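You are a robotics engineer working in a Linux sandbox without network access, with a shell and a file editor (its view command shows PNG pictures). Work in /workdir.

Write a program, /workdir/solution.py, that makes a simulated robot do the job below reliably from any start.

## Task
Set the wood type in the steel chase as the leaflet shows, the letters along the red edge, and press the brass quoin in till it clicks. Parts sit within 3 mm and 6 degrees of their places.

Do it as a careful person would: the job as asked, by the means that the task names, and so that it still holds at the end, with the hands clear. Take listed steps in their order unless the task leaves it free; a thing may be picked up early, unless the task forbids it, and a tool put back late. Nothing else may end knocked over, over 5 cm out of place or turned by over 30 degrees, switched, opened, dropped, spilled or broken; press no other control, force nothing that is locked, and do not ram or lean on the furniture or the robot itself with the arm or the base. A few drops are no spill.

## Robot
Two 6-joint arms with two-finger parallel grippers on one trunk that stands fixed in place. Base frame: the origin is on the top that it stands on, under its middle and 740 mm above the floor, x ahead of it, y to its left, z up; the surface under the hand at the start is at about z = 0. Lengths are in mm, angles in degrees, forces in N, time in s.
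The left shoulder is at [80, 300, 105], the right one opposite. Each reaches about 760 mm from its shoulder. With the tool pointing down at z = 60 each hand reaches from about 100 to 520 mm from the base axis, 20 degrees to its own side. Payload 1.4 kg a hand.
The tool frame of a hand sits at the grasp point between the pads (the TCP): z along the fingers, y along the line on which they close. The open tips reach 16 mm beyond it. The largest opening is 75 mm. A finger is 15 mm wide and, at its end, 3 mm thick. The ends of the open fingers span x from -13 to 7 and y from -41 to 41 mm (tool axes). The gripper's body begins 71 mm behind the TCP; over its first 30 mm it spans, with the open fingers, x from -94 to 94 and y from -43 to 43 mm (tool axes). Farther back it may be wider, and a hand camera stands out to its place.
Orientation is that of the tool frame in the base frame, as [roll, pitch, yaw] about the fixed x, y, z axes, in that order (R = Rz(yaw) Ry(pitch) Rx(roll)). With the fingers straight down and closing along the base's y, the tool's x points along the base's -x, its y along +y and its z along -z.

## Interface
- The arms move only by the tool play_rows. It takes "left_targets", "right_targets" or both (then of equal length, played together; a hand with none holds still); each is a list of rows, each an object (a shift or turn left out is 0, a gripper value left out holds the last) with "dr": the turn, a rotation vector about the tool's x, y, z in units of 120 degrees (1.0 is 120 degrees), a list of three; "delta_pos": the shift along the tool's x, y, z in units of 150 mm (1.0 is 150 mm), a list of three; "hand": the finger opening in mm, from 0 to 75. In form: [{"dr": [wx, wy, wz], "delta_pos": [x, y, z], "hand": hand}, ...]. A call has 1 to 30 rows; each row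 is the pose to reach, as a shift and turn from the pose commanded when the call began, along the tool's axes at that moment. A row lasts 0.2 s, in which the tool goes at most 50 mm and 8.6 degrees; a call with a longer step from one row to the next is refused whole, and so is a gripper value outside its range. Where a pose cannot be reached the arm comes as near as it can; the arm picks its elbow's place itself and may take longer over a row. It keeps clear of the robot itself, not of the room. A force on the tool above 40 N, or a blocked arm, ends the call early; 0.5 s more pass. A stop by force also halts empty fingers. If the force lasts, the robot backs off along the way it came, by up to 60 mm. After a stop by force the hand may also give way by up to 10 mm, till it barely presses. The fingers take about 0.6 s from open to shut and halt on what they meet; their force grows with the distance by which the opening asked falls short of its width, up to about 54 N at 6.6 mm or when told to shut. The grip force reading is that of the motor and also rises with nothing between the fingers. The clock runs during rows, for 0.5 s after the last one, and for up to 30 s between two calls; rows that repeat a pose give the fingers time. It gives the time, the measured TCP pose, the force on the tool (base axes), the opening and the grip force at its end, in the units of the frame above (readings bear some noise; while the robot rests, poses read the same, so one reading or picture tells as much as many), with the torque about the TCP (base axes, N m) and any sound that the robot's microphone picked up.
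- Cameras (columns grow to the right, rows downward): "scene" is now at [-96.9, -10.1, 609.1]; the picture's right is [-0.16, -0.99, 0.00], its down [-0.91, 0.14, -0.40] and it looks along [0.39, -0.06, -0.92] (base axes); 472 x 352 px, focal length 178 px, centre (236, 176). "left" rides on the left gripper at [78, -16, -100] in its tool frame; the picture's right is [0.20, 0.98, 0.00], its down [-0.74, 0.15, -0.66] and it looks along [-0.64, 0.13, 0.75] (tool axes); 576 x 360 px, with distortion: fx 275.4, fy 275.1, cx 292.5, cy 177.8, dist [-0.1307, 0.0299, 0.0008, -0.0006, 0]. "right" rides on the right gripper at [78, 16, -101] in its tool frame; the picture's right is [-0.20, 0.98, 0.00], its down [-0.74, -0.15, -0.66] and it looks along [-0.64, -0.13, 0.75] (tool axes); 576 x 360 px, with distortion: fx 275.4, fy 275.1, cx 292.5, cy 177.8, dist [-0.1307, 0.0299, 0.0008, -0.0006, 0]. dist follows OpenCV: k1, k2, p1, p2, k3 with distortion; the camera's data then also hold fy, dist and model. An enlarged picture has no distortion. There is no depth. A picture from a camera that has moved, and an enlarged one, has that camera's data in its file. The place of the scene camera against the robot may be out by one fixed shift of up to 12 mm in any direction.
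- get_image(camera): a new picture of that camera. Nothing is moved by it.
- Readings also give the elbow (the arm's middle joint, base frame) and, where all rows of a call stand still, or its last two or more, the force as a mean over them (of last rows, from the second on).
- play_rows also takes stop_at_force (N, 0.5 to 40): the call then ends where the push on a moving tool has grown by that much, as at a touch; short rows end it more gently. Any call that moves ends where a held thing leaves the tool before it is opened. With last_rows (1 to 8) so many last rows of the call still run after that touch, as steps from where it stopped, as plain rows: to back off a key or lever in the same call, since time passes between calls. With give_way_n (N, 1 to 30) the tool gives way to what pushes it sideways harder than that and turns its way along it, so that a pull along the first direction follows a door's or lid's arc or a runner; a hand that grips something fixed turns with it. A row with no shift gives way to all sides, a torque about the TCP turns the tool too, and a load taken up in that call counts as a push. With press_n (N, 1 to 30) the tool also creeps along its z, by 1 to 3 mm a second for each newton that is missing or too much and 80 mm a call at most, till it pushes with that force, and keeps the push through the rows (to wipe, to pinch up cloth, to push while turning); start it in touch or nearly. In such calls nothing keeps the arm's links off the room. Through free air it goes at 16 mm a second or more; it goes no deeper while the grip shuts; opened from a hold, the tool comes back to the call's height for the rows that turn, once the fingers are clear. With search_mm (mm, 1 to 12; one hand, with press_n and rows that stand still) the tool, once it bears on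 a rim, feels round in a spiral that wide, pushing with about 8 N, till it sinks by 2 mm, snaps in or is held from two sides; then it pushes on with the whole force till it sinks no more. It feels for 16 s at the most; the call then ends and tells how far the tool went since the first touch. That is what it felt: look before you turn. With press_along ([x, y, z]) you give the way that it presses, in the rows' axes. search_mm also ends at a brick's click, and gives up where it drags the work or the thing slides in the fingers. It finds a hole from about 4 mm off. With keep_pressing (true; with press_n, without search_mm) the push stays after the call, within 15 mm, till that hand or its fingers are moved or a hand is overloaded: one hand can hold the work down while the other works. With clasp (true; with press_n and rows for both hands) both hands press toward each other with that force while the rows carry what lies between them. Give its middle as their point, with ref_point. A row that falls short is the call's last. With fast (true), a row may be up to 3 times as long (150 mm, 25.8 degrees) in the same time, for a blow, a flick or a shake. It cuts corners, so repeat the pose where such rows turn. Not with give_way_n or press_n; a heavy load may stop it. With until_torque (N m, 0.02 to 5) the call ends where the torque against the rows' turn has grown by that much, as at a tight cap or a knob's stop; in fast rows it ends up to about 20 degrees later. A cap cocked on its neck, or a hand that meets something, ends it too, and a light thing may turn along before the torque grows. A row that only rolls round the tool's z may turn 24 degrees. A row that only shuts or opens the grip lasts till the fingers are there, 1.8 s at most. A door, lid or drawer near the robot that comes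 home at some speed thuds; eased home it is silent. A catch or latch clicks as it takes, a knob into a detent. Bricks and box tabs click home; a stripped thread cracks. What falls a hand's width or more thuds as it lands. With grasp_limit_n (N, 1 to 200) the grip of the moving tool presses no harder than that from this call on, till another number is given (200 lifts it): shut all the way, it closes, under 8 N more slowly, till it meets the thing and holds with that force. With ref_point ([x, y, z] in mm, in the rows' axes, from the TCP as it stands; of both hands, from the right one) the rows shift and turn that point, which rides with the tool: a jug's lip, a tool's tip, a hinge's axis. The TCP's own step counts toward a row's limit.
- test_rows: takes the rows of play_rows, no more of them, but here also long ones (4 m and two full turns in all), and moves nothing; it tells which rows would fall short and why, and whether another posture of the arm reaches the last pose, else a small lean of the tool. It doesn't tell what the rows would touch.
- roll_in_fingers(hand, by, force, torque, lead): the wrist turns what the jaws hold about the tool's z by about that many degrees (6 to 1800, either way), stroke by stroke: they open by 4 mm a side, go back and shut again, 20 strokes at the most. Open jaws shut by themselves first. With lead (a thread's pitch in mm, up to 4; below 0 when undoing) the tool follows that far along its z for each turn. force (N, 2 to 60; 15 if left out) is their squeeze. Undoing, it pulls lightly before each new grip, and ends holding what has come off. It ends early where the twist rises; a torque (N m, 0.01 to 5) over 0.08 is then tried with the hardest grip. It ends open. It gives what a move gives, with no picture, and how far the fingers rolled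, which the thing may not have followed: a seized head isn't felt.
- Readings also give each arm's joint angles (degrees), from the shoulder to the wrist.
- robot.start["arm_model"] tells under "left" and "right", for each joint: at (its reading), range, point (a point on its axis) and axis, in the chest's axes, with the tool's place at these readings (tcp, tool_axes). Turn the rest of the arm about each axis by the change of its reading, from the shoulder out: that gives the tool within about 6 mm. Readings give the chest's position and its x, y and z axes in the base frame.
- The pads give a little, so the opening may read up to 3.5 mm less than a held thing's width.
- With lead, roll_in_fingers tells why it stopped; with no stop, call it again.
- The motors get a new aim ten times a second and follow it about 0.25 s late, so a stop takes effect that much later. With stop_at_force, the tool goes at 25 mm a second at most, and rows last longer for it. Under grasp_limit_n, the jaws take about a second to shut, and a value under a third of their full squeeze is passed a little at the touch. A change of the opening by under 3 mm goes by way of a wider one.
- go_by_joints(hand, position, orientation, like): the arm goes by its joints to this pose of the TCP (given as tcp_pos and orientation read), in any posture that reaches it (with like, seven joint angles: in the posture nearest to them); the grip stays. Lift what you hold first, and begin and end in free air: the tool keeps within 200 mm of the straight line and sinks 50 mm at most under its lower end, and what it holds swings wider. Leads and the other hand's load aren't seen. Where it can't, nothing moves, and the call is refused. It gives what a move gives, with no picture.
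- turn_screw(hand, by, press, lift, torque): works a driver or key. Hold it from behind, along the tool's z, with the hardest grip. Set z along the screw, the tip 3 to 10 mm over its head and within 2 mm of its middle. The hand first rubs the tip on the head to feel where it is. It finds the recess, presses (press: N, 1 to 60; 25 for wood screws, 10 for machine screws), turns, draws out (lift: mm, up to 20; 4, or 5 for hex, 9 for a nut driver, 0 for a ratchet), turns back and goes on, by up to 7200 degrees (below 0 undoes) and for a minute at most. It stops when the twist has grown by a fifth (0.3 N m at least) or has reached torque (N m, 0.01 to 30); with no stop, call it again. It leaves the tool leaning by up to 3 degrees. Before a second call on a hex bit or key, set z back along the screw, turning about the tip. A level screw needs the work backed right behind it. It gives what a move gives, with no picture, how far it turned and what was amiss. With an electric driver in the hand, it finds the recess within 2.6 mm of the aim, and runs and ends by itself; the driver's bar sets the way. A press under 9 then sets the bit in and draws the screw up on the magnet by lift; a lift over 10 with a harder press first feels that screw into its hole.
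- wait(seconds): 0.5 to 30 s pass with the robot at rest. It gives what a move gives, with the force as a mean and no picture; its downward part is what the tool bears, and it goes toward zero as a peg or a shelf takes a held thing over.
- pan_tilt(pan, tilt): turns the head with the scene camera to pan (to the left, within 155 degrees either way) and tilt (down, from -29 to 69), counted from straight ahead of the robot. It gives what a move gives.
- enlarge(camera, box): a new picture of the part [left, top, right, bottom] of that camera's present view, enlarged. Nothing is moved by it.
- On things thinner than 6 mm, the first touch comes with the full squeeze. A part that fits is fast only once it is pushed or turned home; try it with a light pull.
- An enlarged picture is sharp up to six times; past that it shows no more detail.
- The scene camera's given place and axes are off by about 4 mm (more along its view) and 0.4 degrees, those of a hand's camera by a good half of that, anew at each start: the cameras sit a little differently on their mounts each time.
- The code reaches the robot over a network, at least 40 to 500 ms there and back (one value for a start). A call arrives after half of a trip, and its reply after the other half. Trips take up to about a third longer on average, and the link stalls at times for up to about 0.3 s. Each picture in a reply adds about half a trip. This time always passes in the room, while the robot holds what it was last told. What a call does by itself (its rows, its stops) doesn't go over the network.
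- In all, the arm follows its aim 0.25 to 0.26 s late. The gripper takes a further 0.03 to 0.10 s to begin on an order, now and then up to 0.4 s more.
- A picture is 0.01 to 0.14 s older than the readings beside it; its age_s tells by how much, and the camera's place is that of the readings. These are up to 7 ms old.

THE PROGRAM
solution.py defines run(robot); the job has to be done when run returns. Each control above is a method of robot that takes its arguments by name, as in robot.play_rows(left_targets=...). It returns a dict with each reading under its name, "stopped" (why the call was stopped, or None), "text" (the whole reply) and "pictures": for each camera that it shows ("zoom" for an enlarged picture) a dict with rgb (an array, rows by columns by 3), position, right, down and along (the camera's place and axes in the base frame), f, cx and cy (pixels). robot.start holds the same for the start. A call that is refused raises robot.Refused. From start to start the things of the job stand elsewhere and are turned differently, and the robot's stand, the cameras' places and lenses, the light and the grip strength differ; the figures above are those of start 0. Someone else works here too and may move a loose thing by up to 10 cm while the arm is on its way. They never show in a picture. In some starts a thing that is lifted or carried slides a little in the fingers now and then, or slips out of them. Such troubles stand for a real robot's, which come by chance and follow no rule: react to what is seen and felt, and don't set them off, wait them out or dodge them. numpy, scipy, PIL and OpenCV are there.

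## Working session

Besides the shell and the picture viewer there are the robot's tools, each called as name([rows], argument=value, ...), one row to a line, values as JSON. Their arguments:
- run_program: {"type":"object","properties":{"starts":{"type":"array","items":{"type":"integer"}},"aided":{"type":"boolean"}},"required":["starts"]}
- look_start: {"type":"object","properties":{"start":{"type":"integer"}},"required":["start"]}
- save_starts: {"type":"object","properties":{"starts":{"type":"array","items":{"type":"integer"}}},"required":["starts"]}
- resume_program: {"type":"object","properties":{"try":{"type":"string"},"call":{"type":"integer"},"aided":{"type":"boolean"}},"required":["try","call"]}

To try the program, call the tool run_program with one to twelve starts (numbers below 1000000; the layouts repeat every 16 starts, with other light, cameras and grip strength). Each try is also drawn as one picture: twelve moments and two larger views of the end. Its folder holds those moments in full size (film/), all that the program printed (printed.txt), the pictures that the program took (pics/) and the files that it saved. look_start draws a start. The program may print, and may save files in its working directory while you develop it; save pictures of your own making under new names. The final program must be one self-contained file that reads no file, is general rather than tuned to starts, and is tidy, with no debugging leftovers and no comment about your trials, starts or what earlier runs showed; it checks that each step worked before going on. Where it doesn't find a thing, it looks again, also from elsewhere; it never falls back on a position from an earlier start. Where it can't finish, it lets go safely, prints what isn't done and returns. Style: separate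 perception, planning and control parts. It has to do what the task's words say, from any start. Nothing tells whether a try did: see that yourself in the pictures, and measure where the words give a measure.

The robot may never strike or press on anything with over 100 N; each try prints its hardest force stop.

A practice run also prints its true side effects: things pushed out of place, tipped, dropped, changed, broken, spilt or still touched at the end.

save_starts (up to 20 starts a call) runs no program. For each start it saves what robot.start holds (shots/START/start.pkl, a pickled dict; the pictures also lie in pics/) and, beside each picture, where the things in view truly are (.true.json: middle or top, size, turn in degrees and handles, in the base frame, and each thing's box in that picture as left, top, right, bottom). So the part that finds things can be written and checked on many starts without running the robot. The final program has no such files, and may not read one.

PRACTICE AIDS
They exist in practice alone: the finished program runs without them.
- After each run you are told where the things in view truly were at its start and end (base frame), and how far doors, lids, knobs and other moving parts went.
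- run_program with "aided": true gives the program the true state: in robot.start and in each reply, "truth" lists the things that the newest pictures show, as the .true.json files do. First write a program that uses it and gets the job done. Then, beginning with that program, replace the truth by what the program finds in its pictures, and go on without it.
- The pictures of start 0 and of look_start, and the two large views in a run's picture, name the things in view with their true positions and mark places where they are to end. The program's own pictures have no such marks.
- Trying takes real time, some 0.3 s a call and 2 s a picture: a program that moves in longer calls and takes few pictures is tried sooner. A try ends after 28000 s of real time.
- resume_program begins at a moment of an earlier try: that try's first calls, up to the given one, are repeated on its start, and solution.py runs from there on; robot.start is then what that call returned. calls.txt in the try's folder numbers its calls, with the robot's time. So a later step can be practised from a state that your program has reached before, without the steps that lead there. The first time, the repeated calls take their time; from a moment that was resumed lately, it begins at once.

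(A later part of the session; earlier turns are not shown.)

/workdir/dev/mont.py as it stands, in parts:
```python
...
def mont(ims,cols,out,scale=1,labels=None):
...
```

```bash
cd /workdir; cat src/p3_things.py
```

```text
# ======================================================================================
# Perception: finding things and measuring their poses
# ======================================================================================

LEVEL = 20      # the height at which top views show things where they are


@dataclass(eq=False)
class Thing:
    """A thing where it was last seen."""
    kind: Kind
    pose: np.ndarray
    score: float = 0.0      # how well it matched its picture, up to 1

    @property
    def middle(self):
        return apply(self.pose, self.kind.middle)

    @property
    def corners(self):
        return apply(self.pose, box_corners(self.kind.low, self.kind.high))

    @property
    def tilt(self):
        return math.degrees(math.acos(np.clip(self.pose[2, 2], -1, 1)))

    def distance(self, points):
        """How far points lie outside it; below 0 inside."""
        local = apply(inverse(self.pose), points)
        beyond = np.array([np.maximum(low - local, local - high) for low, high in self.kind.solids])
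        return (norm(np.maximum(beyond, 0), axis=-1) + np.minimum(beyond.max(-1), 0)).min(0)


def is_behind(eye, points, low, high):
    """Which points lie behind a box as seen from the eye."""
    ways = points - eye
    shares = (np.array([low, high])[:, None] - eye) / np.where(ways == 0, 1e-9, ways)
    return shares.min(0).max(-1) < np.minimum(shares.max(0).min(-1), 1 - 0.7 / norm(ways, axis=-1))


def unhidden(view, points, others):
    """Which points none of these things hides."""
    seen = np.ones(len(points), bool)
    for other in others:
        if norm(other.middle - points.mean(0)) < other.kind.width / 2 + np.ptp(points, axis=0).max() / 2 + 45:
            for low, high in other.kind.solids:
                seen &= ~is_behind(apply(inverse(other.pose), view.eye), apply(inverse(other.pose), points), low, high)
    return seen


def edges_in(view, kind, pose, others=()):
    """The edges of a thing that face the eye and that no other thing hides."""
    edges = kind.edges.at(pose)
    turned_to = edges.facing(view.eye).max(1) > np.where(edges.inked, 0.25, 0.04)
    return edges.only(turned_to & unhidden(view, edges.points, others))


def edge_pixels(view, edges):
    """Where edges lie in the picture, and their normals; on a glyph these point out of the ink."""
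    pixels = view.project(edges.points)
    along = unit(view.project(edges.points + 0.1 * edges.tangents) - pixels)
    return pixels, along[:, ::-1] * [-1, 1]


def find_edges(view, edges, reach):
    """For each edge point: how many pixels along its normal the picture's edge lies, and its strength."""
    pixels, normals = edge_pixels(view, edges)
    count = math.ceil(4 * reach) + 4
    offsets = np.arange(-count, count + 1) / 2
    track = pixels[:, None] + offsets[:, None] * normals[:, None]
    tones = sample(view.tones, track)
    steps = tones[:, 2:] - tones[:, :-2]
    strength = np.where(edges.inked[:, None], np.maximum(steps[..., 0], 0), norm(steps, axis=2))
    inner = strength[:, 2:-2]
    peaks = (inner >= strength[:, 1:-3]) & (inner >= strength[:, 3:-1])
    merit = peaks * inner / (inner + 0.08) * np.exp(-(offsets[3:-3] / reach) ** 2 / 2)
    rows, best = np.arange(len(pixels))[:, None], merit.argmax(1)[:, None]
    colours = sample(view.colours, track)[rows, best + np.arange(7)]
    change = colours[:, -1] - colours[:, 0]
    shares = ((colours - colours[:, :1]) * change[:, None]).sum(2) / ((change ** 2).sum(1, keepdims=True) + 1e-3)
    found = offsets[best[:, 0] + 3] + np.clip((0.5 - shares).sum(1) / 2, -1, 1)
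    strength = (peaks * inner)[rows, best][:, 0] * view.shows(pixels + found[:, None] * normals)
    return found, strength / (strength + 0.03), pixels, normals


def fit(view, kind, pose, doubts, reach=2.5, others=(), mat=None):
    """Fits a pose to the picture. It is held to the given one within doubts (mm, degrees, or their
    information matrix), and rests on the ground where a mat is given. reach is the search in mm."""
    prior, expected = (doubts if np.ndim(doubts) == 2 else spread(doubts)), pose
    scale = view.scale(pose[:3, 3])
    for width in np.maximum(reach * scale * np.array([1, 0.8, 0.6, 0.45, 0.3, 0.2, 0.15]), 1):
        edges = edges_in(view, kind, pose, others)
        if len(edges.points) < 10:
            break
        found, weights, pixels, normals = find_edges(view, edges, width)
        gradient = np.stack([((view.project(edges.points + 0.1 * axis) - pixels) * normals).sum(1) * 10
                             for axis in np.eye(3)], 1)
        slope = np.c_[gradient, np.radians(np.cross(edges.points - pose[:3, 3], gradient))]
        if mat:
            expected = shifted(expected, EZ * (rested(kind, pose, mat)[2, 3] - expected[2, 3]))
        step = np.zeros(6)
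        for _ in range(3):
            weighted = slope.T * weights / (1 + ((found - slope @ step) / (0.7 * width)) ** 2) ** 2
            step = np.linalg.solve(weighted @ slope + prior, weighted @ found + prior @ step_between(pose, expected))
        pose = nudged(pose, step)
    return Thing(kind, pose, match(view, kind, pose, others))


def rested(kind, pose, mat):
    """The pose raised or lowered till the thing touches the table or the mat."""
    points = apply(pose, np.vstack([kind.edges.points, box_corners(kind.low, np.r_[kind.high[:2], kind.body])]))
    return shifted(pose, EZ * (np.clip(4 * mat.inset(points), 0, MAT_TOP) - points[:, 2]).max())


def glyph_match(view, kind, pose, others=()):
    """Correlation of the glyph with the picture, and the share of the face that it rests on."""
    points, ink = kind.face
    eye = apply(inverse(pose), view.eye)
    if unit(eye - EZ * kind.height)[2] < 0.2:
        return 0.0, 0.0
    behind = points + (points - eye) * RELIEF / (eye[2] - kind.height)
    world = apply(pose, points)
    pixels = view.project(world)
    used = ((np.abs(behind[..., :2]) < kind.high[:2] - 0.5).all(2) | (ink > 0.5)) & view.shows(pixels)
    used &= unhidden(view, world.reshape(-1, 3), others).reshape(used.shape)
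    if used.mean() < 0.3:
        return 0.0, 0.0
    ink = cv2.GaussianBlur(ink, (0, 0), 1.6 / view.scale(pose[:3, 3]))[used]
    warmth = sample(view.tones[..., 0], pixels)[used]
    ink, warmth = ink - ink.mean(), warmth - warmth.mean()
    return -np.mean(ink * warmth) / (ink.std() + 1e-3) / math.hypot(warmth.std(), 0.035), used.mean()


def body_match(view, kind, pose, others):
    """The share of a thing's outline that is filled with its colour."""
    high = np.r_[kind.high[:2], kind.body]
    raster = np.array(list(itertools.product(*(np.linspace(a + 1.2, b - 1.2, n)
                                               for a, b, n in zip(kind.low, high, (12, 4, 4))))))
    points = apply(pose, raster)
    pixels = view.project(points)[None]
    shown = view.shows(pixels[0]) & unhidden(view, points, others)
    warmth, _, purple = sample(view.tones, pixels)[0][shown].T
    if kind is STRIP:
        fitting = (purple + 0.06 * warmth > 0) & (warmth > 0.1) & (purple < 0.25)
    elif kind is QUOIN:
        fitting = (purple + 0.2 * warmth < 0.02) & (warmth > -0.2)
    else:
        fitting = (warmth > -0.2) & ((purple > -0.26) & (purple < 0.25) | (kind is CHASE))
    return min(fitting.mean() / 0.9, 1) if shown.mean() > 0.25 else 0.0


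def match(view, kind, pose, others=()):
    """How well a pose explains the picture: near 1 for the right one, under 0.5 for most others."""
    edges = edges_in(view, kind, pose, others)
    edges = edges.only(~edges.inked & view.shows(view.project(edges.points)))
    if len(edges.points) < 15:
        return 0.0
    tolerance = max(1.0, 0.5 * view.scale(pose[:3, 3]))
    found, weights, _, _ = find_edges(view, edges, 1.5 * tolerance)
    score = np.average(weights * np.exp(-(found / tolerance) ** 2 / 2), weights=np.where(edges.facing(view.eye).min(1) > 0, 0.4, 1))
    if kind.is_block:
        glyph, share = glyph_match(view, kind, pose, others)
        score = 0.3 * score + 0.7 * glyph if share else 0.8 * score
    return score * body_match(view, kind, pose, others) ** 2


class Finder:
    """Tries out poses of things about a spot of a top view."""

    STEP = 2        # pixels between the places tried
    BORDER = 110

    def __init__(self, top, mat):
        self.top, self.mat = top, mat
        off_mat = cv2.dilate((~top.blue).astype(np.uint8), np.ones((3, 3))) * top.clear
        across, down = (cv2.Sobel(top.tones, cv2.CV_32F, dx, 1 - dx, scale=1 / 8) * off_mat[..., None] for dx in (1, 0))
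        xx, yy, xy = (across ** 2).sum(2), (down ** 2).sum(2), (across * down).sum(2)
        plain = self._responses(np.sqrt(xx + yy), np.arctan2(2 * xy, xx - yy) / 2, 8, 0.025)
        inked = self._responses(np.hypot(across[..., 0], down[..., 0]), np.arctan2(down[..., 0], across[..., 0]), 16, 0.04)
        self.responses = np.pad(np.array(plain + inked), [(0, 0)] + [(self.BORDER, self.BORDER)] * 2)

    def _responses(self, strength, angle, count, half):
        strength, bins = (strength ** 2 / (strength ** 2 + half ** 2)).astype(np.float32), np.round(angle * 8 / np.pi) % count
        near = [cv2.dilate(strength * (bins == k), np.ones((3, 3)))[::self.STEP, ::self.STEP] for k in range(count)]
        wide = [np.maximum(near[k], 0.75 * np.maximum(near[k - 1], near[(k + 1) % count])) for k in range(count)]
        return [cv2.GaussianBlur(each, (0, 0), 0.6) - 0.25 * np.mean(near, 0) for each in wide]

    def slide(self, kind, pose, reach):
        """The best merit of a pose shifted sideways by up to reach, and that pose."""
        edges = edges_in(self.top, kind, pose)
        edges = edges.only(slice(None, None, len(edges.points) // 110 + 1))
        pixels, normals = edge_pixels(self.top, edges)
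        bins = np.round(np.arctan2(normals[:, 1], normals[:, 0]) * 8 / np.pi).astype(int)
        mm = self.STEP / self.top.scale(EZ * LEVEL)
        half = round(reach / mm)
        windows = np.lib.stride_tricks.sliding_window_view(self.responses, (2 * half + 1,) * 2, (1, 2))
        columns, rows = np.clip(np.round(pixels / self.STEP).astype(int) + self.BORDER - half, 0, np.array(windows.shape[2:0:-1]) - 1).T
        merits = windows[np.where(edges.inked, 8 + bins % 16, bins % 8), rows, columns].mean(0)
        place = np.array(np.unravel_index(merits.argmax(), merits.shape))
        return merits.max(), shifted(pose, np.r_[(half - place) * mm, 0])

    def stances(self, kind, spot, fallen):
        """The ways in which a thing may rest near a spot: flat, or leaning on the mat's border."""
        sides = [np.eye(3)]
        if fallen:
            sides = [turn(90 * axis) for axis in (EX, -EX, EY, -EY, 2 * EX)] if kind.is_block else [turn(90 * EX)]
        leans = [np.eye(3)]
        for outward in self.mat.borders_near(spot, max(kind.width, kind.depth) / 2 + 14):
            leans += [turn(np.cross(EZ, outward) * angle) for angle in ((12, 21, 30) if kind.is_block else (7, 15))]
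        step = 4 if not kind.is_block else 9 if kind is WORD else 12
        for side, lean, yaw in itertools.product(sides, leans, range(0, 180 if kind.reversible else 360, step)):
            rotation = lean @ turn(EZ * yaw) @ side
            yield pose_of(np.r_[spot[:2], 0] - rotation @ kind.middle, rotation)

    def guesses(self, kind, spot, fallen, count):
        """The most promising poses of a thing that covers this spot."""
        tried = []
        for pose in self.stances(kind, spot, fallen):
            lowest = (pose[2, :3] * np.array([kind.low, kind.high])).min(0).sum() + pose[2, 3]
            flat = np.abs(pose[2, :3]).max() > 0.999
            pose[2, 3] += flat * self.mat.ground(spot) - lowest
            tried.append(self.slide(kind, pose, max(16, kind.width * 0.45)))
        return [rested(kind, pose, self.mat) for _, pose in sorted(tried, key=lambda each: -each[0])[:count]]


def resting_doubts(kind, pose, mat):
    """What is uncertain about a thing at rest: on the mat's border also its lean."""
    insets = mat.inset(Thing(kind, pose).corners)
    on_border = insets.min() < 2 and insets.max() > -2 and mat.inset(apply(pose, kind.middle)) < 6
    return [20, 20, 0.7, 8, 8, 30] if on_border else [20, 20, 0.1, 0.1, 0.1, 30]


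def fit_resting(view, kind, pose, mat, others=(), reach=2.5):
    """Fits a thing that rests on the table, the mat or both."""
    doubts = resting_doubts(kind, pose, mat)
    if doubts[3] < 1:
        up = pose[:3, np.abs(pose[2, :3]).argmax()]
        middle, rotation = apply(pose, kind.middle), turn_onto(up * np.sign(up[2]), EZ) @ pose[:3, :3]
        pose = pose_of(middle - rotation @ kind.middle, rotation)
    return fit(view, kind, rested(kind, pose, mat), doubts, reach, others, mat)


def odd_spots(top, mat):
    """Which pixels of a top view stand out from the mat or the table."""
    inset = mat.inset(top.on_level(np.dstack(np.meshgrid(*map(np.arange, top.size))), MAT_TOP))
    table = (inset < -4) & top.clear & (top.tones[..., 0] > 0.25)
    odd = (inset > 1.5) & ~top.blue
    if table.sum() > 500:
        departure = norm((top.tones - np.median(top.tones[table], 0)) / [0.22, 0.2, 0.07], axis=2)
        sharp = norm(cv2.morphologyEx(top.tones, cv2.MORPH_GRADIENT, np.ones((3, 3))), axis=2) > 0.1
        odd |= (inset < -2.5) & (departure > 1) & (cv2.dilate(np.uint8(sharp & (inset < -4)), np.ones((13, 13))) > 0)
    return cv2.morphologyEx(np.uint8(odd & top.clear), cv2.MORPH_OPEN, np.ones((3, 3)))


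def identify(finder, view, spot, kinds, others):
    """The thing that best explains what lies at a spot."""
    found = []
    for fallen in (False, True):
        for kind in kinds:
            found += [fit_resting(view, kind, pose, finder.mat, others) for pose in finder.guesses(kind, spot, fallen, 2)]
        best = max(found, key=lambda thing: thing.score)
        if not 0.2 < best.score < 0.6:
            break
    return best


def find_parts(top, view, mat, kinds, known, fixtures):
    """The parts in a top view that aren't known yet; they are measured in the view it was made of."""
    finder, odd, found = Finder(top, mat), odd_spots(top, mat), []
    scale = top.scale(EZ * LEVEL)

    def strike_out(points, margin):
        hull = cv2.convexHull(np.clip(top.project(points), -9000, 9000).astype(np.int32))
        cv2.fillConvexPoly(odd, hull, 0)
        cv2.polylines(odd, [hull], True, 0, round(2 * margin * scale))

    for thing in (*known, *fixtures):
        for low, high in thing.kind.solids:
            strike_out(apply(thing.pose, box_corners(low, high)), 3)
    for _ in range(30):
        mass = cv2.GaussianBlur(odd.astype(np.float32), (0, 0), 6 * scale)
        if mass.max() < 0.17:
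            break
        spot = top.on_level(np.unravel_index(mass.argmax(), mass.shape)[::-1], LEVEL)
        best = identify(finder, view, spot, kinds, [*known, *found])
        if best.score > 0.4 and all(other.distance(best.middle) > 1 for other in (*known, *found)):
            found.append(best)
            strike_out(best.corners, 5)
        strike_out(spot + 8 * BALL, 3)
    return found


def find_chase(top):
    """The chase, found by its red edge."""
    red = np.uint8((top.tones[..., 2] > 0.3) & top.clear)
    found = []
    for outline in cv2.findContours(red, cv2.RETR_EXTERNAL, cv2.CHAIN_APPROX_NONE)[0]:
        middle, sides, angle = cv2.minAreaRect(top.on_level(outline[:, 0], MAT_TOP + WALL)[:, :2].astype(np.float32))
        if max(sides) > 100:
            for yaw in angle + 90 * (sides[1] > sides[0]) + np.array([0, 180]):
                pose = pose_of([*middle, MAT_TOP], turn(EZ * yaw)) @ pose_of(-EY * (OPENING[1] / 2 + 5.5))
                found.append(fit(top, CHASE, pose, [20, 20, 0.01, 0.01, 0.01, 20], 3))
    return max((chase for chase in found if chase.score > 0.45), key=lambda chase: chase.score, default=None)
```

```bash
cd /workdir; cat src/p5_kinematics.py src/p7_arm.py; cat solution.py; cat dev/xl.py
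```

```text
# ======================================================================================
# Planning: the arm's kinematics
# ======================================================================================

JOINTS = [0, 1, 3, 4, 5, 6]     # of the seven that are reported, the third never moves


class Kinematics:
    """A base turn, three parallel joints, and a wrist whose two axes cross."""

    def __init__(self, model, chest):
        self.home_angles = np.array(model["at"])[JOINTS]
        self.limits = np.array(model["range"])[JOINTS]
        self.points = apply(chest, np.array(model["point"])[JOINTS])
        self.axes = unit(np.array(model["axis"])[JOINTS] @ chest[:3, :3].T)
        tool_axes = Rotation.from_matrix(np.array(model["tool_axes"]).T).as_matrix()
        self.home = chest @ pose_of(model["tcp"], tool_axes)
        self.wrist = self.points[5] + self.axes[5] * ((self.points[4] - self.points[5]) @ self.axes[5])

    def chain(self, angles):
        """The tool's pose, and each joint's point and axis."""
        moved, points, axes = np.eye(4), [], []
        for point, axis, angle in zip(self.points, self.axes, angles - self.home_angles):
            points.append(apply(moved, point))
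            axes.append(moved[:3, :3] @ axis)
            rotation = turn(axis * angle)
            moved = moved @ pose_of(point - rotation @ point, rotation)
        return moved @ self.home, np.array(points), np.array(axes)

    def forward(self, angles):
        return self.chain(angles)[0]

    def bones(self, angles):
        """The arm and its hand as rods with round ends: start, end, radius."""
        tool, (base, shoulder, elbow, bend, sway, _), axes = self.chain(angles)
        over = unit(np.cross(bend - elbow, axes[2]))
        hand = apply(tool, [[-44, 0, -165], [-44, 0, -105], [70, 0, -108], [-62, -30, -88], [-62, 30, -88],
                            [-12, -44, -55], [-12, 44, -55], [0, -40, 8], [0, 40, 8]])
        return [(base * [1, 1, 0], base * [1, 1, 0] + 60 * EZ, 42), (shoulder, shoulder, 50), (shoulder, elbow, 42),
                (elbow, elbow + 50 * over + 0.25 * (bend - elbow), 52), (elbow + 45 * over, bend, 42),
                (bend, sway, 46), (hand[0], hand[1], 42), (hand[1], hand[2], 30), (hand[3], hand[4], 32),
                (hand[5], hand[6], 24), (hand[5], hand[7], 12), (hand[6], hand[8], 12)]

    def solve(self, tool):
        """The elbow-up joint angles for a tool pose, limits aside; None beyond the arm's length."""
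        (base, shoulder, elbow, bend, _, _), (up, side, _, _, sway, roll) = self.points, self.axes
        motion = tool @ inverse(self.home)
        wrist = apply(motion, self.wrist)
        heading = angle_about(up, self.wrist - base, wrist - base)
        back = turn(-up * heading)
        wrist, rest = base + back @ (wrist - base), back @ motion[:3, :3]
        level = np.cross(sway, side)
        sideways = np.clip(side @ rest @ roll, -1, 1)
        swayed = side * sideways + level * np.sign(level @ roll) * math.sqrt(1 - sideways ** 2)
        swing, pitch = angle_about(sway, roll, swayed), angle_about(side, swayed, rest @ roll)
        spin = angle_about(roll, side, turn(-sway * swing) @ turn(-side * pitch) @ rest @ side)
        reach = wrist - turn(side * pitch) @ (self.wrist - bend) - shoulder
        upper, lower = elbow - shoulder, bend - elbow
        cosine = (reach @ reach - upper @ upper - lower @ lower) / (2 * norm(upper) * norm(lower))
        if abs(cosine) > 1:
            return None
        fold = math.degrees(math.acos(cosine)) - angle_about(side, upper, lower)
        lift = angle_about(side, upper + turn(side * fold) @ lower, reach)
        angles = self.home_angles + [heading, lift, fold, pitch - lift - fold, swing, spin]
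        return (angles + 180) % 360 - 180

    def room(self, angles):
        """Degrees left to the nearest joint limit, or to an arm too straight or folded to be steady."""
        if angles is None:
            return -180
        return min((angles - self.limits[:, 0]).min(), (self.limits[:, 1] - angles).min(),
                   angles[2] - 22, 170 - angles[2])

    def sweep(self, start, end):
        """Joint angles, a row apart, of a swing in which the tool's height changes evenly."""
        heights = self.forward(start)[2, 3], self.forward(end)[2, 3]
        probes = [self.forward(start + (end - start) * k / 8) for k in range(9)]
        rates = np.max([gap_between(a, b) for a, b in zip(probes, probes[1:])], 0) * 8
        count = math.ceil(max(rates[0] / 36, rates[1] / 6.3, 1))
        path = []
        for share in np.interp(np.arange(1, count + 3), [0, 2, count, count + 2], [0, 1 / count, 1 - 1 / count, 1]) \
                if count > 2 else np.arange(1, count + 1) / count:
            angles = start + (end - start) * share
            tool = self.forward(angles)
            tool[2, 3] = heights[0] + (heights[1] - heights[0]) * share
            level = self.solve(tool)
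            path.append(angles if level is None else level)
        return path
# ======================================================================================
# Control: one arm
# ======================================================================================

DEAD_BAND = np.array([0.28, 0.6, 0.6, 0.35, 0.33, 0.48])   # degrees that each joint trails by, at first


class Trouble(Exception):
    """A step didn't go as planned."""


class ArmModel:
    """Learns from located pictures where the tool truly is at given joint readings."""

    PRIOR = [1] * 3 + [2.5] * 3 + [0.1, 0.2, 0.6, 0.6] + [9] * 3 + [0.7] * 2 + [0.5] * 3 + [0.3] * 3 + [0.12] * 6
    SAG = [0, 0, 1.2, 1.2]
    NOISE = np.array([0.6, 0.6, 0.4, 0.12, 0.12, 0.15])

    def __init__(self, kinematics):
        self.kinematics = kinematics
        self.weights = np.r_[np.zeros(6), self.SAG, np.zeros(17)]
        self.doubt = np.diag(np.square(self.PRIOR))
        self.last_fix = None

    def _causes(self, angles, senses):
        """What offsets, sag, the base's seat, the camera's seat and play do to the tool."""
        tool, points, axes = self.kinematics.chain(angles)
        tcp = tool[:3, 3]
        joints = np.vstack([np.radians(np.cross(axes, tcp - points)).T, axes.T])
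        wrist = points[5] + axes[5] * ((points[4] - points[5]) @ axes[5])
        masses = ((1.2, points[1:3].mean(0), 1), (1.0, points[2:4].mean(0), 2), (0.4, points[3], 2),
                  (0.7, wrist, 3), (0.7, wrist + 75 * tool[:3, 2], 5))
        torques = [sum(-9.81e-3 * mass * np.cross(at - points[j], EZ) @ axes[j]
                       for mass, at, link in masses if link >= j) for j in range(1, 5)]
        base_tilt = np.vstack([np.radians(np.cross([EX, EY], tcp - points[0])).T, np.eye(3, 2)])
        return np.hstack([joints, joints[:, 1:5] * torques, np.eye(6, 3), base_tilt,
                          np.kron(np.eye(2), tool[:3, :3]), joints * senses])

    def error(self, angles, senses):
        """The step from the pose that is read to the true one."""
        step = self._causes(angles, senses) @ self.weights
        if self.last_fix:
            there, left_over = self.last_fix
            step = step + left_over * math.exp(-(norm(angles - there) / 30) ** 2)
        return step

    def error_doubt(self, angles, senses):
        causes = self._causes(angles, senses)
        return causes @ self.doubt @ causes.T + np.diag(self.NOISE ** 2)

    def learn(self, angles, senses, step, anchored):
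        """Takes in a measured error; its x and y count only where the grid cell is beyond doubt."""
        used = slice(0 if anchored else 2, 6)
        causes = self._causes(angles, senses)
        gain = self.doubt @ causes[used].T @ np.linalg.inv(self.error_doubt(angles, senses)[used, used])
        self.weights = self.weights + gain @ (step - causes @ self.weights)[used]
        self.doubt = self.doubt - gain @ causes[used] @ self.doubt
        self.last_fix = angles, step - causes @ self.weights


class Arm:
    """Moves one hand to true poses, leading each joint by what its friction holds back."""

    def __init__(self, robot, side):
        start = robot.start
        self.robot, self.side = robot, side
        chest = pose_of(start["chest position"], np.array(start["chest axes"]).T)
        self.kinematics = Kinematics(start["arm_model"][side], chest)
        self.model = ArmModel(self.kinematics)
        self.bias, self.band = np.zeros(6), DEAD_BAND
        self.senses = np.zeros(6)
        self._take(start)
        self.given_mount = inverse(self.reading) @ View(start["pictures"][side]).pose
        self.mount = self.given_mount
        self.command = None

    def _take(self, reply):
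        rotation = Rotation.from_euler("xyz", reply[self.side + "_orientation"], degrees=True)
        self.reading = pose_of(reply[self.side + "_tcp_pos"], rotation.as_matrix())
        self.opening = reply[self.side + "_opening"]
        self.force = np.array(reply[self.side + "_ft_force"])
        self.reply = reply

    def _angles_of(self, reading):
        angles = self.kinematics.solve(reading)
        if angles is None:
            raise Trouble(f"a pose is out of the {self.side} arm's reach")
        return angles

    @property
    def angles(self):
        return self._angles_of(self.reading)

    @property
    def pose(self):
        """Where the tool truly is, as well as is known."""
        return nudged(self.reading, self.model.error(self.angles, self.senses))

    def angles_for(self, target):
        """The joint readings at which the tool truly is at the target."""
        angles = self._angles_of(target)
        for _ in range(2):
            error = self.model.error(angles, self.senses)
            angles = self._angles_of(nudged(target, -error))
        return angles

    def sync(self):
        """Makes the robot's commanded pose known again, by sending it to where it is."""
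        orientation = Rotation.from_matrix(self.reading[:3, :3]).as_euler("xyz", degrees=True)
        command = self.reading
        try:
            self._take(self.robot.go_by_joints(hand=self.side, position=command[:3, 3].tolist(),
                                               orientation=orientation.tolist()))
        except self.robot.Refused:
            pass
        self.command = command

    def _rows(self, commands, opening=None):
        rows = []
        for command in commands:
            local = inverse(self.command) @ command
            rows.append({"delta_pos": (local[:3, 3] / 150).tolist(),
                         "dr": (turn_vector(local[:3, :3]) / 120).tolist()})
            if opening is not None:
                rows[-1]["hand"] = float(opening)
        return {self.side + "_targets": rows}

    def play(self, commands, opening=None, **options):
        """Plays commanded poses as they are; gives the reason where the robot stopped early."""
        for first in range(0, len(commands), 30):
            batch = commands[first:first + 30]
            try:
                self._take(self.robot.play_rows(**self._rows(batch, opening), **options))
            except self.robot.Refused as refusal:
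                raise Trouble(f"a move was refused: {refusal}") from refusal
            self.command = batch[-1]
            if self.reply["stopped"]:
                self.sync()
                return self.reply["stopped"]
        return None

    def run_joints(self, path, free=True, opening=None, **options):
        """Goes through joint angles; free of contact, it learns from what each joint falls short."""
        previous, commands = self.angles, []
        for angles in path:
            self.senses = np.clip(self.senses + (angles - previous) / 0.035, -1, 1)
            commands.append(self.kinematics.forward(angles + self.bias + self.senses * self.band))
            previous = angles
        stopped = self.play(commands + commands[-1:], opening, **options)
        if stopped:
            raise Trouble(f"the {self.side} arm was stopped: {stopped}")
        if free:
            short = np.clip(path[-1] - self.angles, -0.25, 0.25)
            self.bias = np.clip(self.bias + 0.55 * short, -DEAD_BAND, DEAD_BAND)
            self.band = np.clip(self.band + 0.15 * short * self.senses, 0.5 * DEAD_BAND, 1.6 * DEAD_BAND)

    def glide(self, target, pace=12, free=True, opening=None):
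        """Goes straight to a true pose, at pace mm a row."""
        start = self.reading
        step = step_between(start, self.kinematics.forward(self.angles_for(target)))
        count = math.ceil(max(norm(step[:3]) / pace, norm(step[3:]) / min(pace / 2, 6), 1))
        self.run_joints([self._angles_of(nudged(start, step * k / count)) for k in range(1, count + 1)],
                        free, opening)

    def settle(self, target, tolerance=0.4, pace=12):
        """Goes to a true pose and trims what is left."""
        self.glide(target, pace)
        for _ in range(5):
            distance, angle = gap_between(self.pose, target)
            if distance < tolerance and angle < max(0.4, tolerance):
                break
            self.glide(target, pace)

    def travel(self, target, opening=None):
        """Swings to a true pose by the joints, with the height changing evenly."""
        self.run_joints(self.kinematics.sweep(self.angles, self.angles_for(target)), opening=opening)

    def grip(self, opening, **options):
        self.play([self.command], opening, **options)

    def view(self, box=None):
        """A picture by this hand's camera, posed where the camera is thought to be."""
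        if box is None:
            view = View(self.robot.get_image(camera=self.side)["pictures"][self.side])
        else:
            view = View(self.robot.enlarge(camera=self.side, box=[int(b) for b in box])["pictures"]["zoom"])
        self.reading = view.pose @ inverse(self.given_mount)
        view.pose = self.pose @ self.mount
        return view

    def fix(self, camera, anchored):
        """Takes in where the camera truly was for its last picture."""
        self.model.learn(self.angles, self.senses, step_between(self.reading, camera @ inverse(self.mount)), anchored)
import sys,os,time,pickle
sys.path.insert(0,'/workdir/dev')
from xl import down
from S import *
def tiles(robot,v,y0):
    pts=v.project(box_corners([0,y0-470,0],[500,y0+470,30])); lo=np.maximum(pts.min(0),0); hi=np.minimum(pts.max(0),v.size)
    size=np.round(v.size/min(6,1150/v.focal[0])); n=np.ceil((hi-lo-2)/(size-2)).astype(int); out=[]
    for x in np.linspace(lo[0],hi[0]-size[0],n[0]):
        for y in np.linspace(lo[1],hi[1]-size[1],n[1]):
            out.append(View(robot.enlarge(camera='scene',box=[int(x),int(y),int(x+size[0]),int(y+size[1])])['pictures']['zoom']))
    return out
def run(robot):
    st=robot.start; T=st['truth']; T=T['things'] if isinstance(T,dict) else T
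    A={h:Arm(robot,h) for h in ('left','right')}
    for a in A.values(): a.sync()
    y0=[t for t in T if 'board' in t['name']][0]['centre'][1]; log=[]
    for k,head in enumerate((0,1)):
        for h,a in A.items():
            s=1 if h=='left' else -1
            if head and s*y0<-30: continue
            H=-s*50*head
            a.travel(pose_of([60+190*np.cos(np.radians(H)),s*300+190*np.sin(np.radians(H)),170],down(180+H)))
        r=robot.get_image(camera='scene'); v=View(r['pictures']['scene'])
        log.append(dict(full=v,tiles=tiles(robot,v,y0),q={h:a.angles for h,a in A.items()},truth=r['truth'],hand={h:a.view() for h,a in A.items()}))
    pickle.dump((log,{k:v for k,v in st.items() if k!='pictures'}),open('log.pkl','wb'))
    print(len(log[0]['tiles']),log[0]['q']['left'].round())
import numpy as np, pickle, time
from scipy.spatial.transform import Rotation as Ro
def rpy(o): return Ro.from_euler('xyz',o,degrees=True).as_matrix()
def down(yaw):
    "tool pointing down, tool x at that heading"
    c,s=np.cos(np.radians(yaw)),np.sin(np.radians(yaw))
    return np.array([[c,s,0],[s,-c,0],[0,0,-1.]])
class X:
    def __init__(s,robot):
        s.r=robot; s.last=robot.start; s.log=[('start',None,robot.start)]; s.cmd={}
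    def rec(s,tag,r,**k):
        if 'left_tcp_pos' in r: s.last=r
        s.log.append((tag,dict(cmd={h:(p.copy(),R.copy()) for h,(p,R) in s.cmd.items()},last={a:b for a,b in s.last.items() if a not in('pictures','text','arm_model')},**k),r)); return r
    def pose(s,h): return np.array(s.last[h+'_tcp_pos']),rpy(s.last[h+'_orientation'])
    def goj(s,h,p,R):
        r=s.r.go_by_joints(hand=h,position=[float(x) for x in p],orientation=[float(x) for x in Ro.from_matrix(R).as_euler('xyz',degrees=True)])
        s.cmd[h]=(np.array(p,float),R); return s.rec('goj',r,hand=h)
    def move(s,h,p,R=None,step=30,turn=7,hand=None,hold=0,**k):
        p0,R0=s.cmd[h]; p=np.array(p,float); R=R0 if R is None else R
        d=R0.T@(p-p0); w=Ro.from_matrix(R0.T@R).as_rotvec(degrees=True)
        n=int(max(1,np.ceil(np.linalg.norm(d)/step),np.ceil(np.linalg.norm(w)/turn)))
        if n+hold>30:
            s.move(h,(p+p0)/2,R0@Ro.from_rotvec(w/2,degrees=True).as_matrix(),step,turn,hand)
            return s.move(h,p,R,step,turn,hand,hold,**k)
        rows=[]
        for i in list(range(1,n+1))+[n]*hold:
            row={'dr':list(map(float,w*i/n/120)),'delta_pos':list(map(float,d*i/n/150))}
            if hand is not None: row['hand']=hand
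            rows.append(row)
        r=s.r.play_rows(**{h+'_targets':rows},**k); s.cmd[h]=(p,R)
        return s.rec('move',r,hand=h)
    def show(s,h,tag=''):
        p,R=s.pose(h); pc,Rc=s.cmd[h]
        print(tag,h,'t',s.last['time_s'],'cmd',np.round(pc,1),'err',np.round(p-pc,1),np.round(Ro.from_matrix(R@Rc.T).as_rotvec(degrees=True),1),'F',s.last[h+'_ft_force'],'open',s.last[h+'_opening'],s.last[h+'_gripper_force'],s.last['stopped'])
    def img(s,c,**k): return s.rec('img',s.r.get_image(camera=c),cam=c,**k)
    def zoom(s,c,box,**k): return s.rec('zoom',s.r.enlarge(camera=c,box=[int(b) for b in box]),cam=c,box=box,**k)
    def save(s,name='log.pkl'): pickle.dump(s.log,open(name,'wb'))
```

View /workdir/start0/pics/000_scene.png

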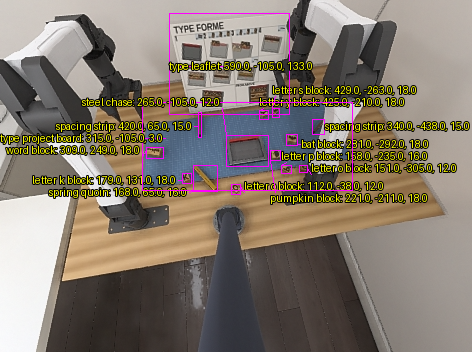

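```bash
cd /workdir; ls dev runs shots; cat dev/t14.py dev/t17.py; python3 - <<'E'
import json,glob
for k in range(16):
    T=json.load(open(glob.glob(f'shots/{k}/pics/*scene.true.json')[0])); T=T['things'] if isinstance(T,dict) else T
    print(k,' '.join(f"{t['name'][:14]}({t['centre'][0]:.0f},{t['centre'][1]:.0f},{t['yaw']:.0f}{',t%d'%t['tilt'] if t.get('tilt',0)>3 else ''})" for t in T) if k in (0,3,5) else '')
E
```

```text
dev:
S.py
__pycache__
build.py
cal.pkl
cal2.pkl
dev_montage.py
g0.py
glyph.pkl
glyph.py
glyphs.txt
kin.py
maps.pkl
meas.pkl
meas.py
mkglyph.py
mont.py
plot.py
t1.py
t10.py
t11.py
t12.py
t13.py
t14.py
t15.py
t16.py
t17.py
t18.py
t19.py
t2.py
t3.py
t4.py
t5.py
t6.py
t7.py
t8.py
t9.py
xl.py

runs:
002_start1
003_start0
004_start2
005_start2
006_start3
006_start4
006_start6
007_start15
008_start3
009_start0
009_start3
010_start0
010_start1
010_start10
010_start13
010_start15
010_start4
010_start6
010_start7
010_start8
010_start9

shots:
0
1
10
11
12
13
14
15
2
3
4
5
6
7
8
9
import sys,pickle,time; sys.path.insert(0,'/workdir/dev')
from S import *; from mont import mont
np.set_printoptions(suppress=True,linewidth=160,precision=2)
D=pickle.load(open('/workdir/dev/maps.pkl','rb'))
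def kind_of(t):
    n=t['name']
    for k in KINDS:
        if (len(k.name)==1 and f' {k.name.lower()} ' in n) or (len(k.name)>1 and k.name in n): return k
def draw(im,v,th,col=(0,255,0),z=1,o=0):
    for p in v.project(edges_in(v,th.kind,th.pose).points): cv2.circle(im,tuple(np.round((p-o+.5)*z-.5).astype(int).tolist()),1,col,-1)
if __name__=='__main__':
  ims=[]; lab=[]
  for key in [(int(a),0) for a in sys.argv[1:]]:
    top,mat,T,B=D[key]; t0=time.time(); F=Finder(top,mat,20); print(key,'finder',round(time.time()-t0,2))
    for t in T:
        k=kind_of(t)
        if not k: continue
        c=apply(mat.pose@inverse(B),t['centre']); p=top.project(c)
        if not top.shows(p): continue
        t0=time.time(); R=sorted([max([fit_resting(top,kk,g,mat) for g in F.guesses(kk,c+[5,-4,0],t['tilt']>50,2)],key=lambda x:x.score) for kk in KINDS],key=lambda x:-x.score)
        b=R[0]; yaw=np.degrees(np.arctan2(b.pose[1,0],b.pose[0,0])); per=180 if k.reversible else 360
        print(k.name,t['tilt'],'->',b.kind.name,round(b.score,2),'|',R[1].kind.name,round(R[1].score,2),(apply(b.pose,EZ*b.kind.height/2)-c).round(1),round((yaw-t['yaw']+per/2)%per-per/2),round(b.tilt),f'{time.time()-t0:.1f}s')
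from t14 import *
def report(found,T,G,top):
    left=list(found)
    for t in T:
        k=kind_of(t)
        if not k: continue
        c=apply(G,t['centre']); near=[f for f in found if norm((apply(f.pose,EZ*f.kind.height/2)-c)[:2])<12]
        if not near:
            if top is None or top.shows(top.project(c)): print('   MISS',k.name,t['centre'],t['tilt'])
            continue
        b=near[0]; left.remove(b); yaw=np.degrees(np.arctan2(b.pose[1,0],b.pose[0,0])); per=180 if k.reversible or k is S else 360
        e=(apply(b.pose,EZ*b.kind.height/2)-c); dy=(yaw-t['yaw']+per/2)%per-per/2
        if b.kind.name!=k.name or norm(e)>2 or abs(dy)>4 or abs(b.tilt-t['tilt'])>4 or b.score<.6: print('   ',k.name,t['tilt'],'->',b.kind.name,round(b.score,2),e.round(1),round(dy),round(b.tilt))
    for b in left: print('   FALSE',b.kind.name,round(b.score,2),b.middle.round(),round(b.tilt))
if __name__=='__main__':
  for key in [k for k in D if k[1]==0]:
    top,mat,T,B=D[key]; t0=time.time(); G=mat.pose@inverse(B); ch=find_chase(top)
    fx=[Thing(Kind('p',100,230,3),G@pose_of([60,y,0])) for y in (-300,300)]+[Thing(Kind('p',110,110,30),G),Thing(Kind('l',60,460,30),G@pose_of([510,B[1,3],0]))]
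    found=find_parts(top,top,mat,KINDS,[ch],fx)
    print(key,len(found),f'{time.time()-t0:.1f}s chase',(apply(inverse(mat.pose),ch.pose[:3,3])).round(2),round(ch.score,2)); report(found,T,G,top)
0 letter y block(425,-210,26) letter k block(179,131,104) letter o block(151,-305,167) letter o block(112,-38,-54) letter p block(158,-235,141,t19) letter s block(429,-263,-133) bat block(281,-292,-113) word block(309,249,72) pumpkin block(221,-211,-4) spacing strip(420,65,176) spacing strip(340,-438,130) spring quoin(168,65,33) type project b(315,-105,-90) steel chase(265,-105,-90) type leaflet(590,-105,-90)
1 
2 
3 letter y block(292,-177,-9) letter k block(211,257,167) letter o block(382,-312,-150) letter o block(367,46,156) letter p block(296,404,152,t16) letter s block(386,-193,-127) bat block(442,-229,-83) word block(252,172,63) pumpkin block(147,-1,-41,t9) spacing strip(403,197,2) spacing strip(142,-193,-67,t7) spring quoin(234,330,16) type project b(315,-5,-90) steel chase(265,-5,-90) type leaflet(582,1,-89)
4 
5 letter y block(112,-131,-46) letter k block(237,217,174) letter o block(166,-131,21) letter o block(444,172,-73) letter p block(151,146,-82,t15) letter s block(367,-291,7) bat block(291,-149,-143) word block(430,98,133) pumpkin block(197,-351,-144) spacing strip(324,345,-121) spacing strip(408,20,-29) spring quoin(280,99,-172) type project b(315,-5,-90) steel chase(265,-5,-90) type leaflet(582,1,-90)
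6 
7 
8 
9 
10 
11 
12 
13 
14 
15 
```

```bash
cd /workdir/dev; cat mont.py; python3 - <<'E'
import pickle,sys
from S import *
from mont import mont
L=pickle.load(open('/workdir/runs/008_start3/log.pkl','rb'))
print(type(L),len(L))
for i,e in enumerate(L[:8]):
    print(i,type(e), (e[0] if isinstance(e,tuple) and isinstance(e[0],str) else [type(x) for x in e]) if not isinstance(e,dict) else e.keys())
E
cat t19.py | head -20; cat t11.py | head -30
```

```text
import sys,cv2,numpy as np
def mont(ims,cols,out,scale=1,labels=None):
    h=max(i.shape[0] for i in ims); w=max(i.shape[1] for i in ims)
    rows=(len(ims)+cols-1)//cols
    M=np.zeros((rows*h,cols*w,3),np.uint8)
    for k,i in enumerate(ims):
        if i.ndim==2: i=cv2.cvtColor(i,cv2.COLOR_GRAY2BGR)
        i=i.copy()
        if labels: cv2.putText(i,str(labels[k]),(3,14),0,.45,(0,0,255),1)
        M[k//cols*h:k//cols*h+i.shape[0],k%cols*w:k%cols*w+i.shape[1]]=i
    if scale!=1: M=cv2.resize(M,None,fx=scale,fy=scale,interpolation=cv2.INTER_AREA if scale<1 else cv2.INTER_CUBIC)
    cv2.imwrite(out,M)
if __name__=='__main__':
    f=sys.argv[4:]
    mont([cv2.imread(x) for x in f],int(sys.argv[2]),sys.argv[1],float(sys.argv[3]),[x.split('/')[-1][:-4] for x in f])
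<class 'list'> 38
0 <class 'tuple'> [<class 'dict'>, <class 'S.View'>, <class 'S.View'>, <class 'bool'>]
1 <class 'tuple'> [<class 'dict'>, <class 'S.View'>, <class 'S.View'>, <class 'bool'>]
2 <class 'tuple'> [<class 'dict'>, <class 'S.View'>, <class 'S.View'>, <class 'bool'>]
3 <class 'tuple'> [<class 'dict'>, <class 'S.View'>, <class 'S.View'>, <class 'bool'>]
4 <class 'tuple'> [<class 'dict'>, <class 'S.View'>, <class 'S.View'>, <class 'bool'>]
5 <class 'tuple'> [<class 'dict'>, <class 'S.View'>, <class 'S.View'>, <class 'bool'>]
6 <class 'tuple'> [<class 'dict'>, <class 'S.View'>, <class 'S.View'>, <class 'bool'>]
7 <class 'tuple'> [<class 'dict'>, <class 'S.View'>, <class 'S.View'>, <class 'bool'>]
from t14 import *
O=pickle.load(open('/workdir/dev/meas.pkl','rb')); t,P,V=O[32]; ims=[]
for v in V[1:]:
    print(apply(inverse(P),v.eye))
    for x in (-45,45):
        c=np.round(v.project(apply(P,[x,0,10]))).astype(int); im=cv2.resize(cv2.getRectSubPix(v.rgb[...,::-1].copy(),(121,121),tuple(map(float,c))),None,fx=4,fy=4,interpolation=cv2.INTER_CUBIC)
        draw(im,v,Thing(QUOIN,P),(0,0,255),z=4,o=c-60); ims.append(im)
for s in (13,7):
    top,mat,T,B=D[s,0]; G=mat.pose@inverse(B); t=[t for t in T if 'quoin' in t['name']][0]
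    P=fit_resting(top,QUOIN,G@pose_of(np.array(t['centre'])-EZ*10,turn(EZ*t['yaw'])),mat).pose; print(apply(inverse(P),top.eye))
    for x in (-45,45):
        c=np.round(top.project(apply(P,[x,0,10]))).astype(int); im=cv2.resize(cv2.getRectSubPix(np.clip(top.rgb[...,::-1],0,255).astype(np.uint8),(81,81),tuple(map(float,c))),None,fx=6,fy=6,interpolation=cv2.INTER_CUBIC)
        draw(im,top,Thing(QUOIN,P),(0,0,255),z=6,o=c-40); ims.append(im)
mont(ims,4,'/workdir/pics/a.png',.9)
import sys,pickle; sys.path.insert(0,'/workdir/dev')
from S import *; from mont import mont; from plot import panel
ims=[]
for s in (0,3):
    L=pickle.load(open(f'/workdir/runs/009_start{s}/log.pkl','rb'))
    for j in range(6):
        c=np.array([x[2][-1][j] for x in L]); q=np.array([x[3][j] for x in L]); m=q[110:].mean(); d=DEAD_BAND[j]
        im=panel([],(0,120),(-1.6,1.6),f's{s} J{j+1}',size=(900,200),step=(3,.2))
        sc=100/(3.2*d)
        for arr,col in ((c,(255,0,0)),(q,(0,0,255))):
            cv2.polylines(im,[np.c_[np.arange(120)*7.5,100-(arr[110:]-m)*sc].astype(np.int32)],False,col)
        if s==0: ims.append(im)
mont(ims,2,'/workdir/pics/a.png',1)
L=pickle.load(open(f'/workdir/runs/009_start0/log.pkl','rb'))
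for x in L[110:128]: print(x[0],(x[2][-1]-x[1]).round(2),(x[3]-x[1]).round(2))
```

```bash
cd /workdir/dev; python3 - <<'E'
import pickle,sys
from S import *
from mont import mont
L=pickle.load(open('/workdir/runs/008_start3/log.pkl','rb'))
print(L[0][0])
ims=[]
for i in (0,14,15,30):
    ims+= [L[i][1].rgb[...,::-1].astype(np.uint8)]
mont(ims,2,'/workdir/pics/a.png',1.2)
E
```

```text
{'name': 'letter o block', 'centre': [382.0, -312.0, 18.0], 'size': [20.0, 28.0, 23.0], 'yaw': -150.0, 'tilt': 0, 'foot_top_z': [6.0, 29.0]}
```

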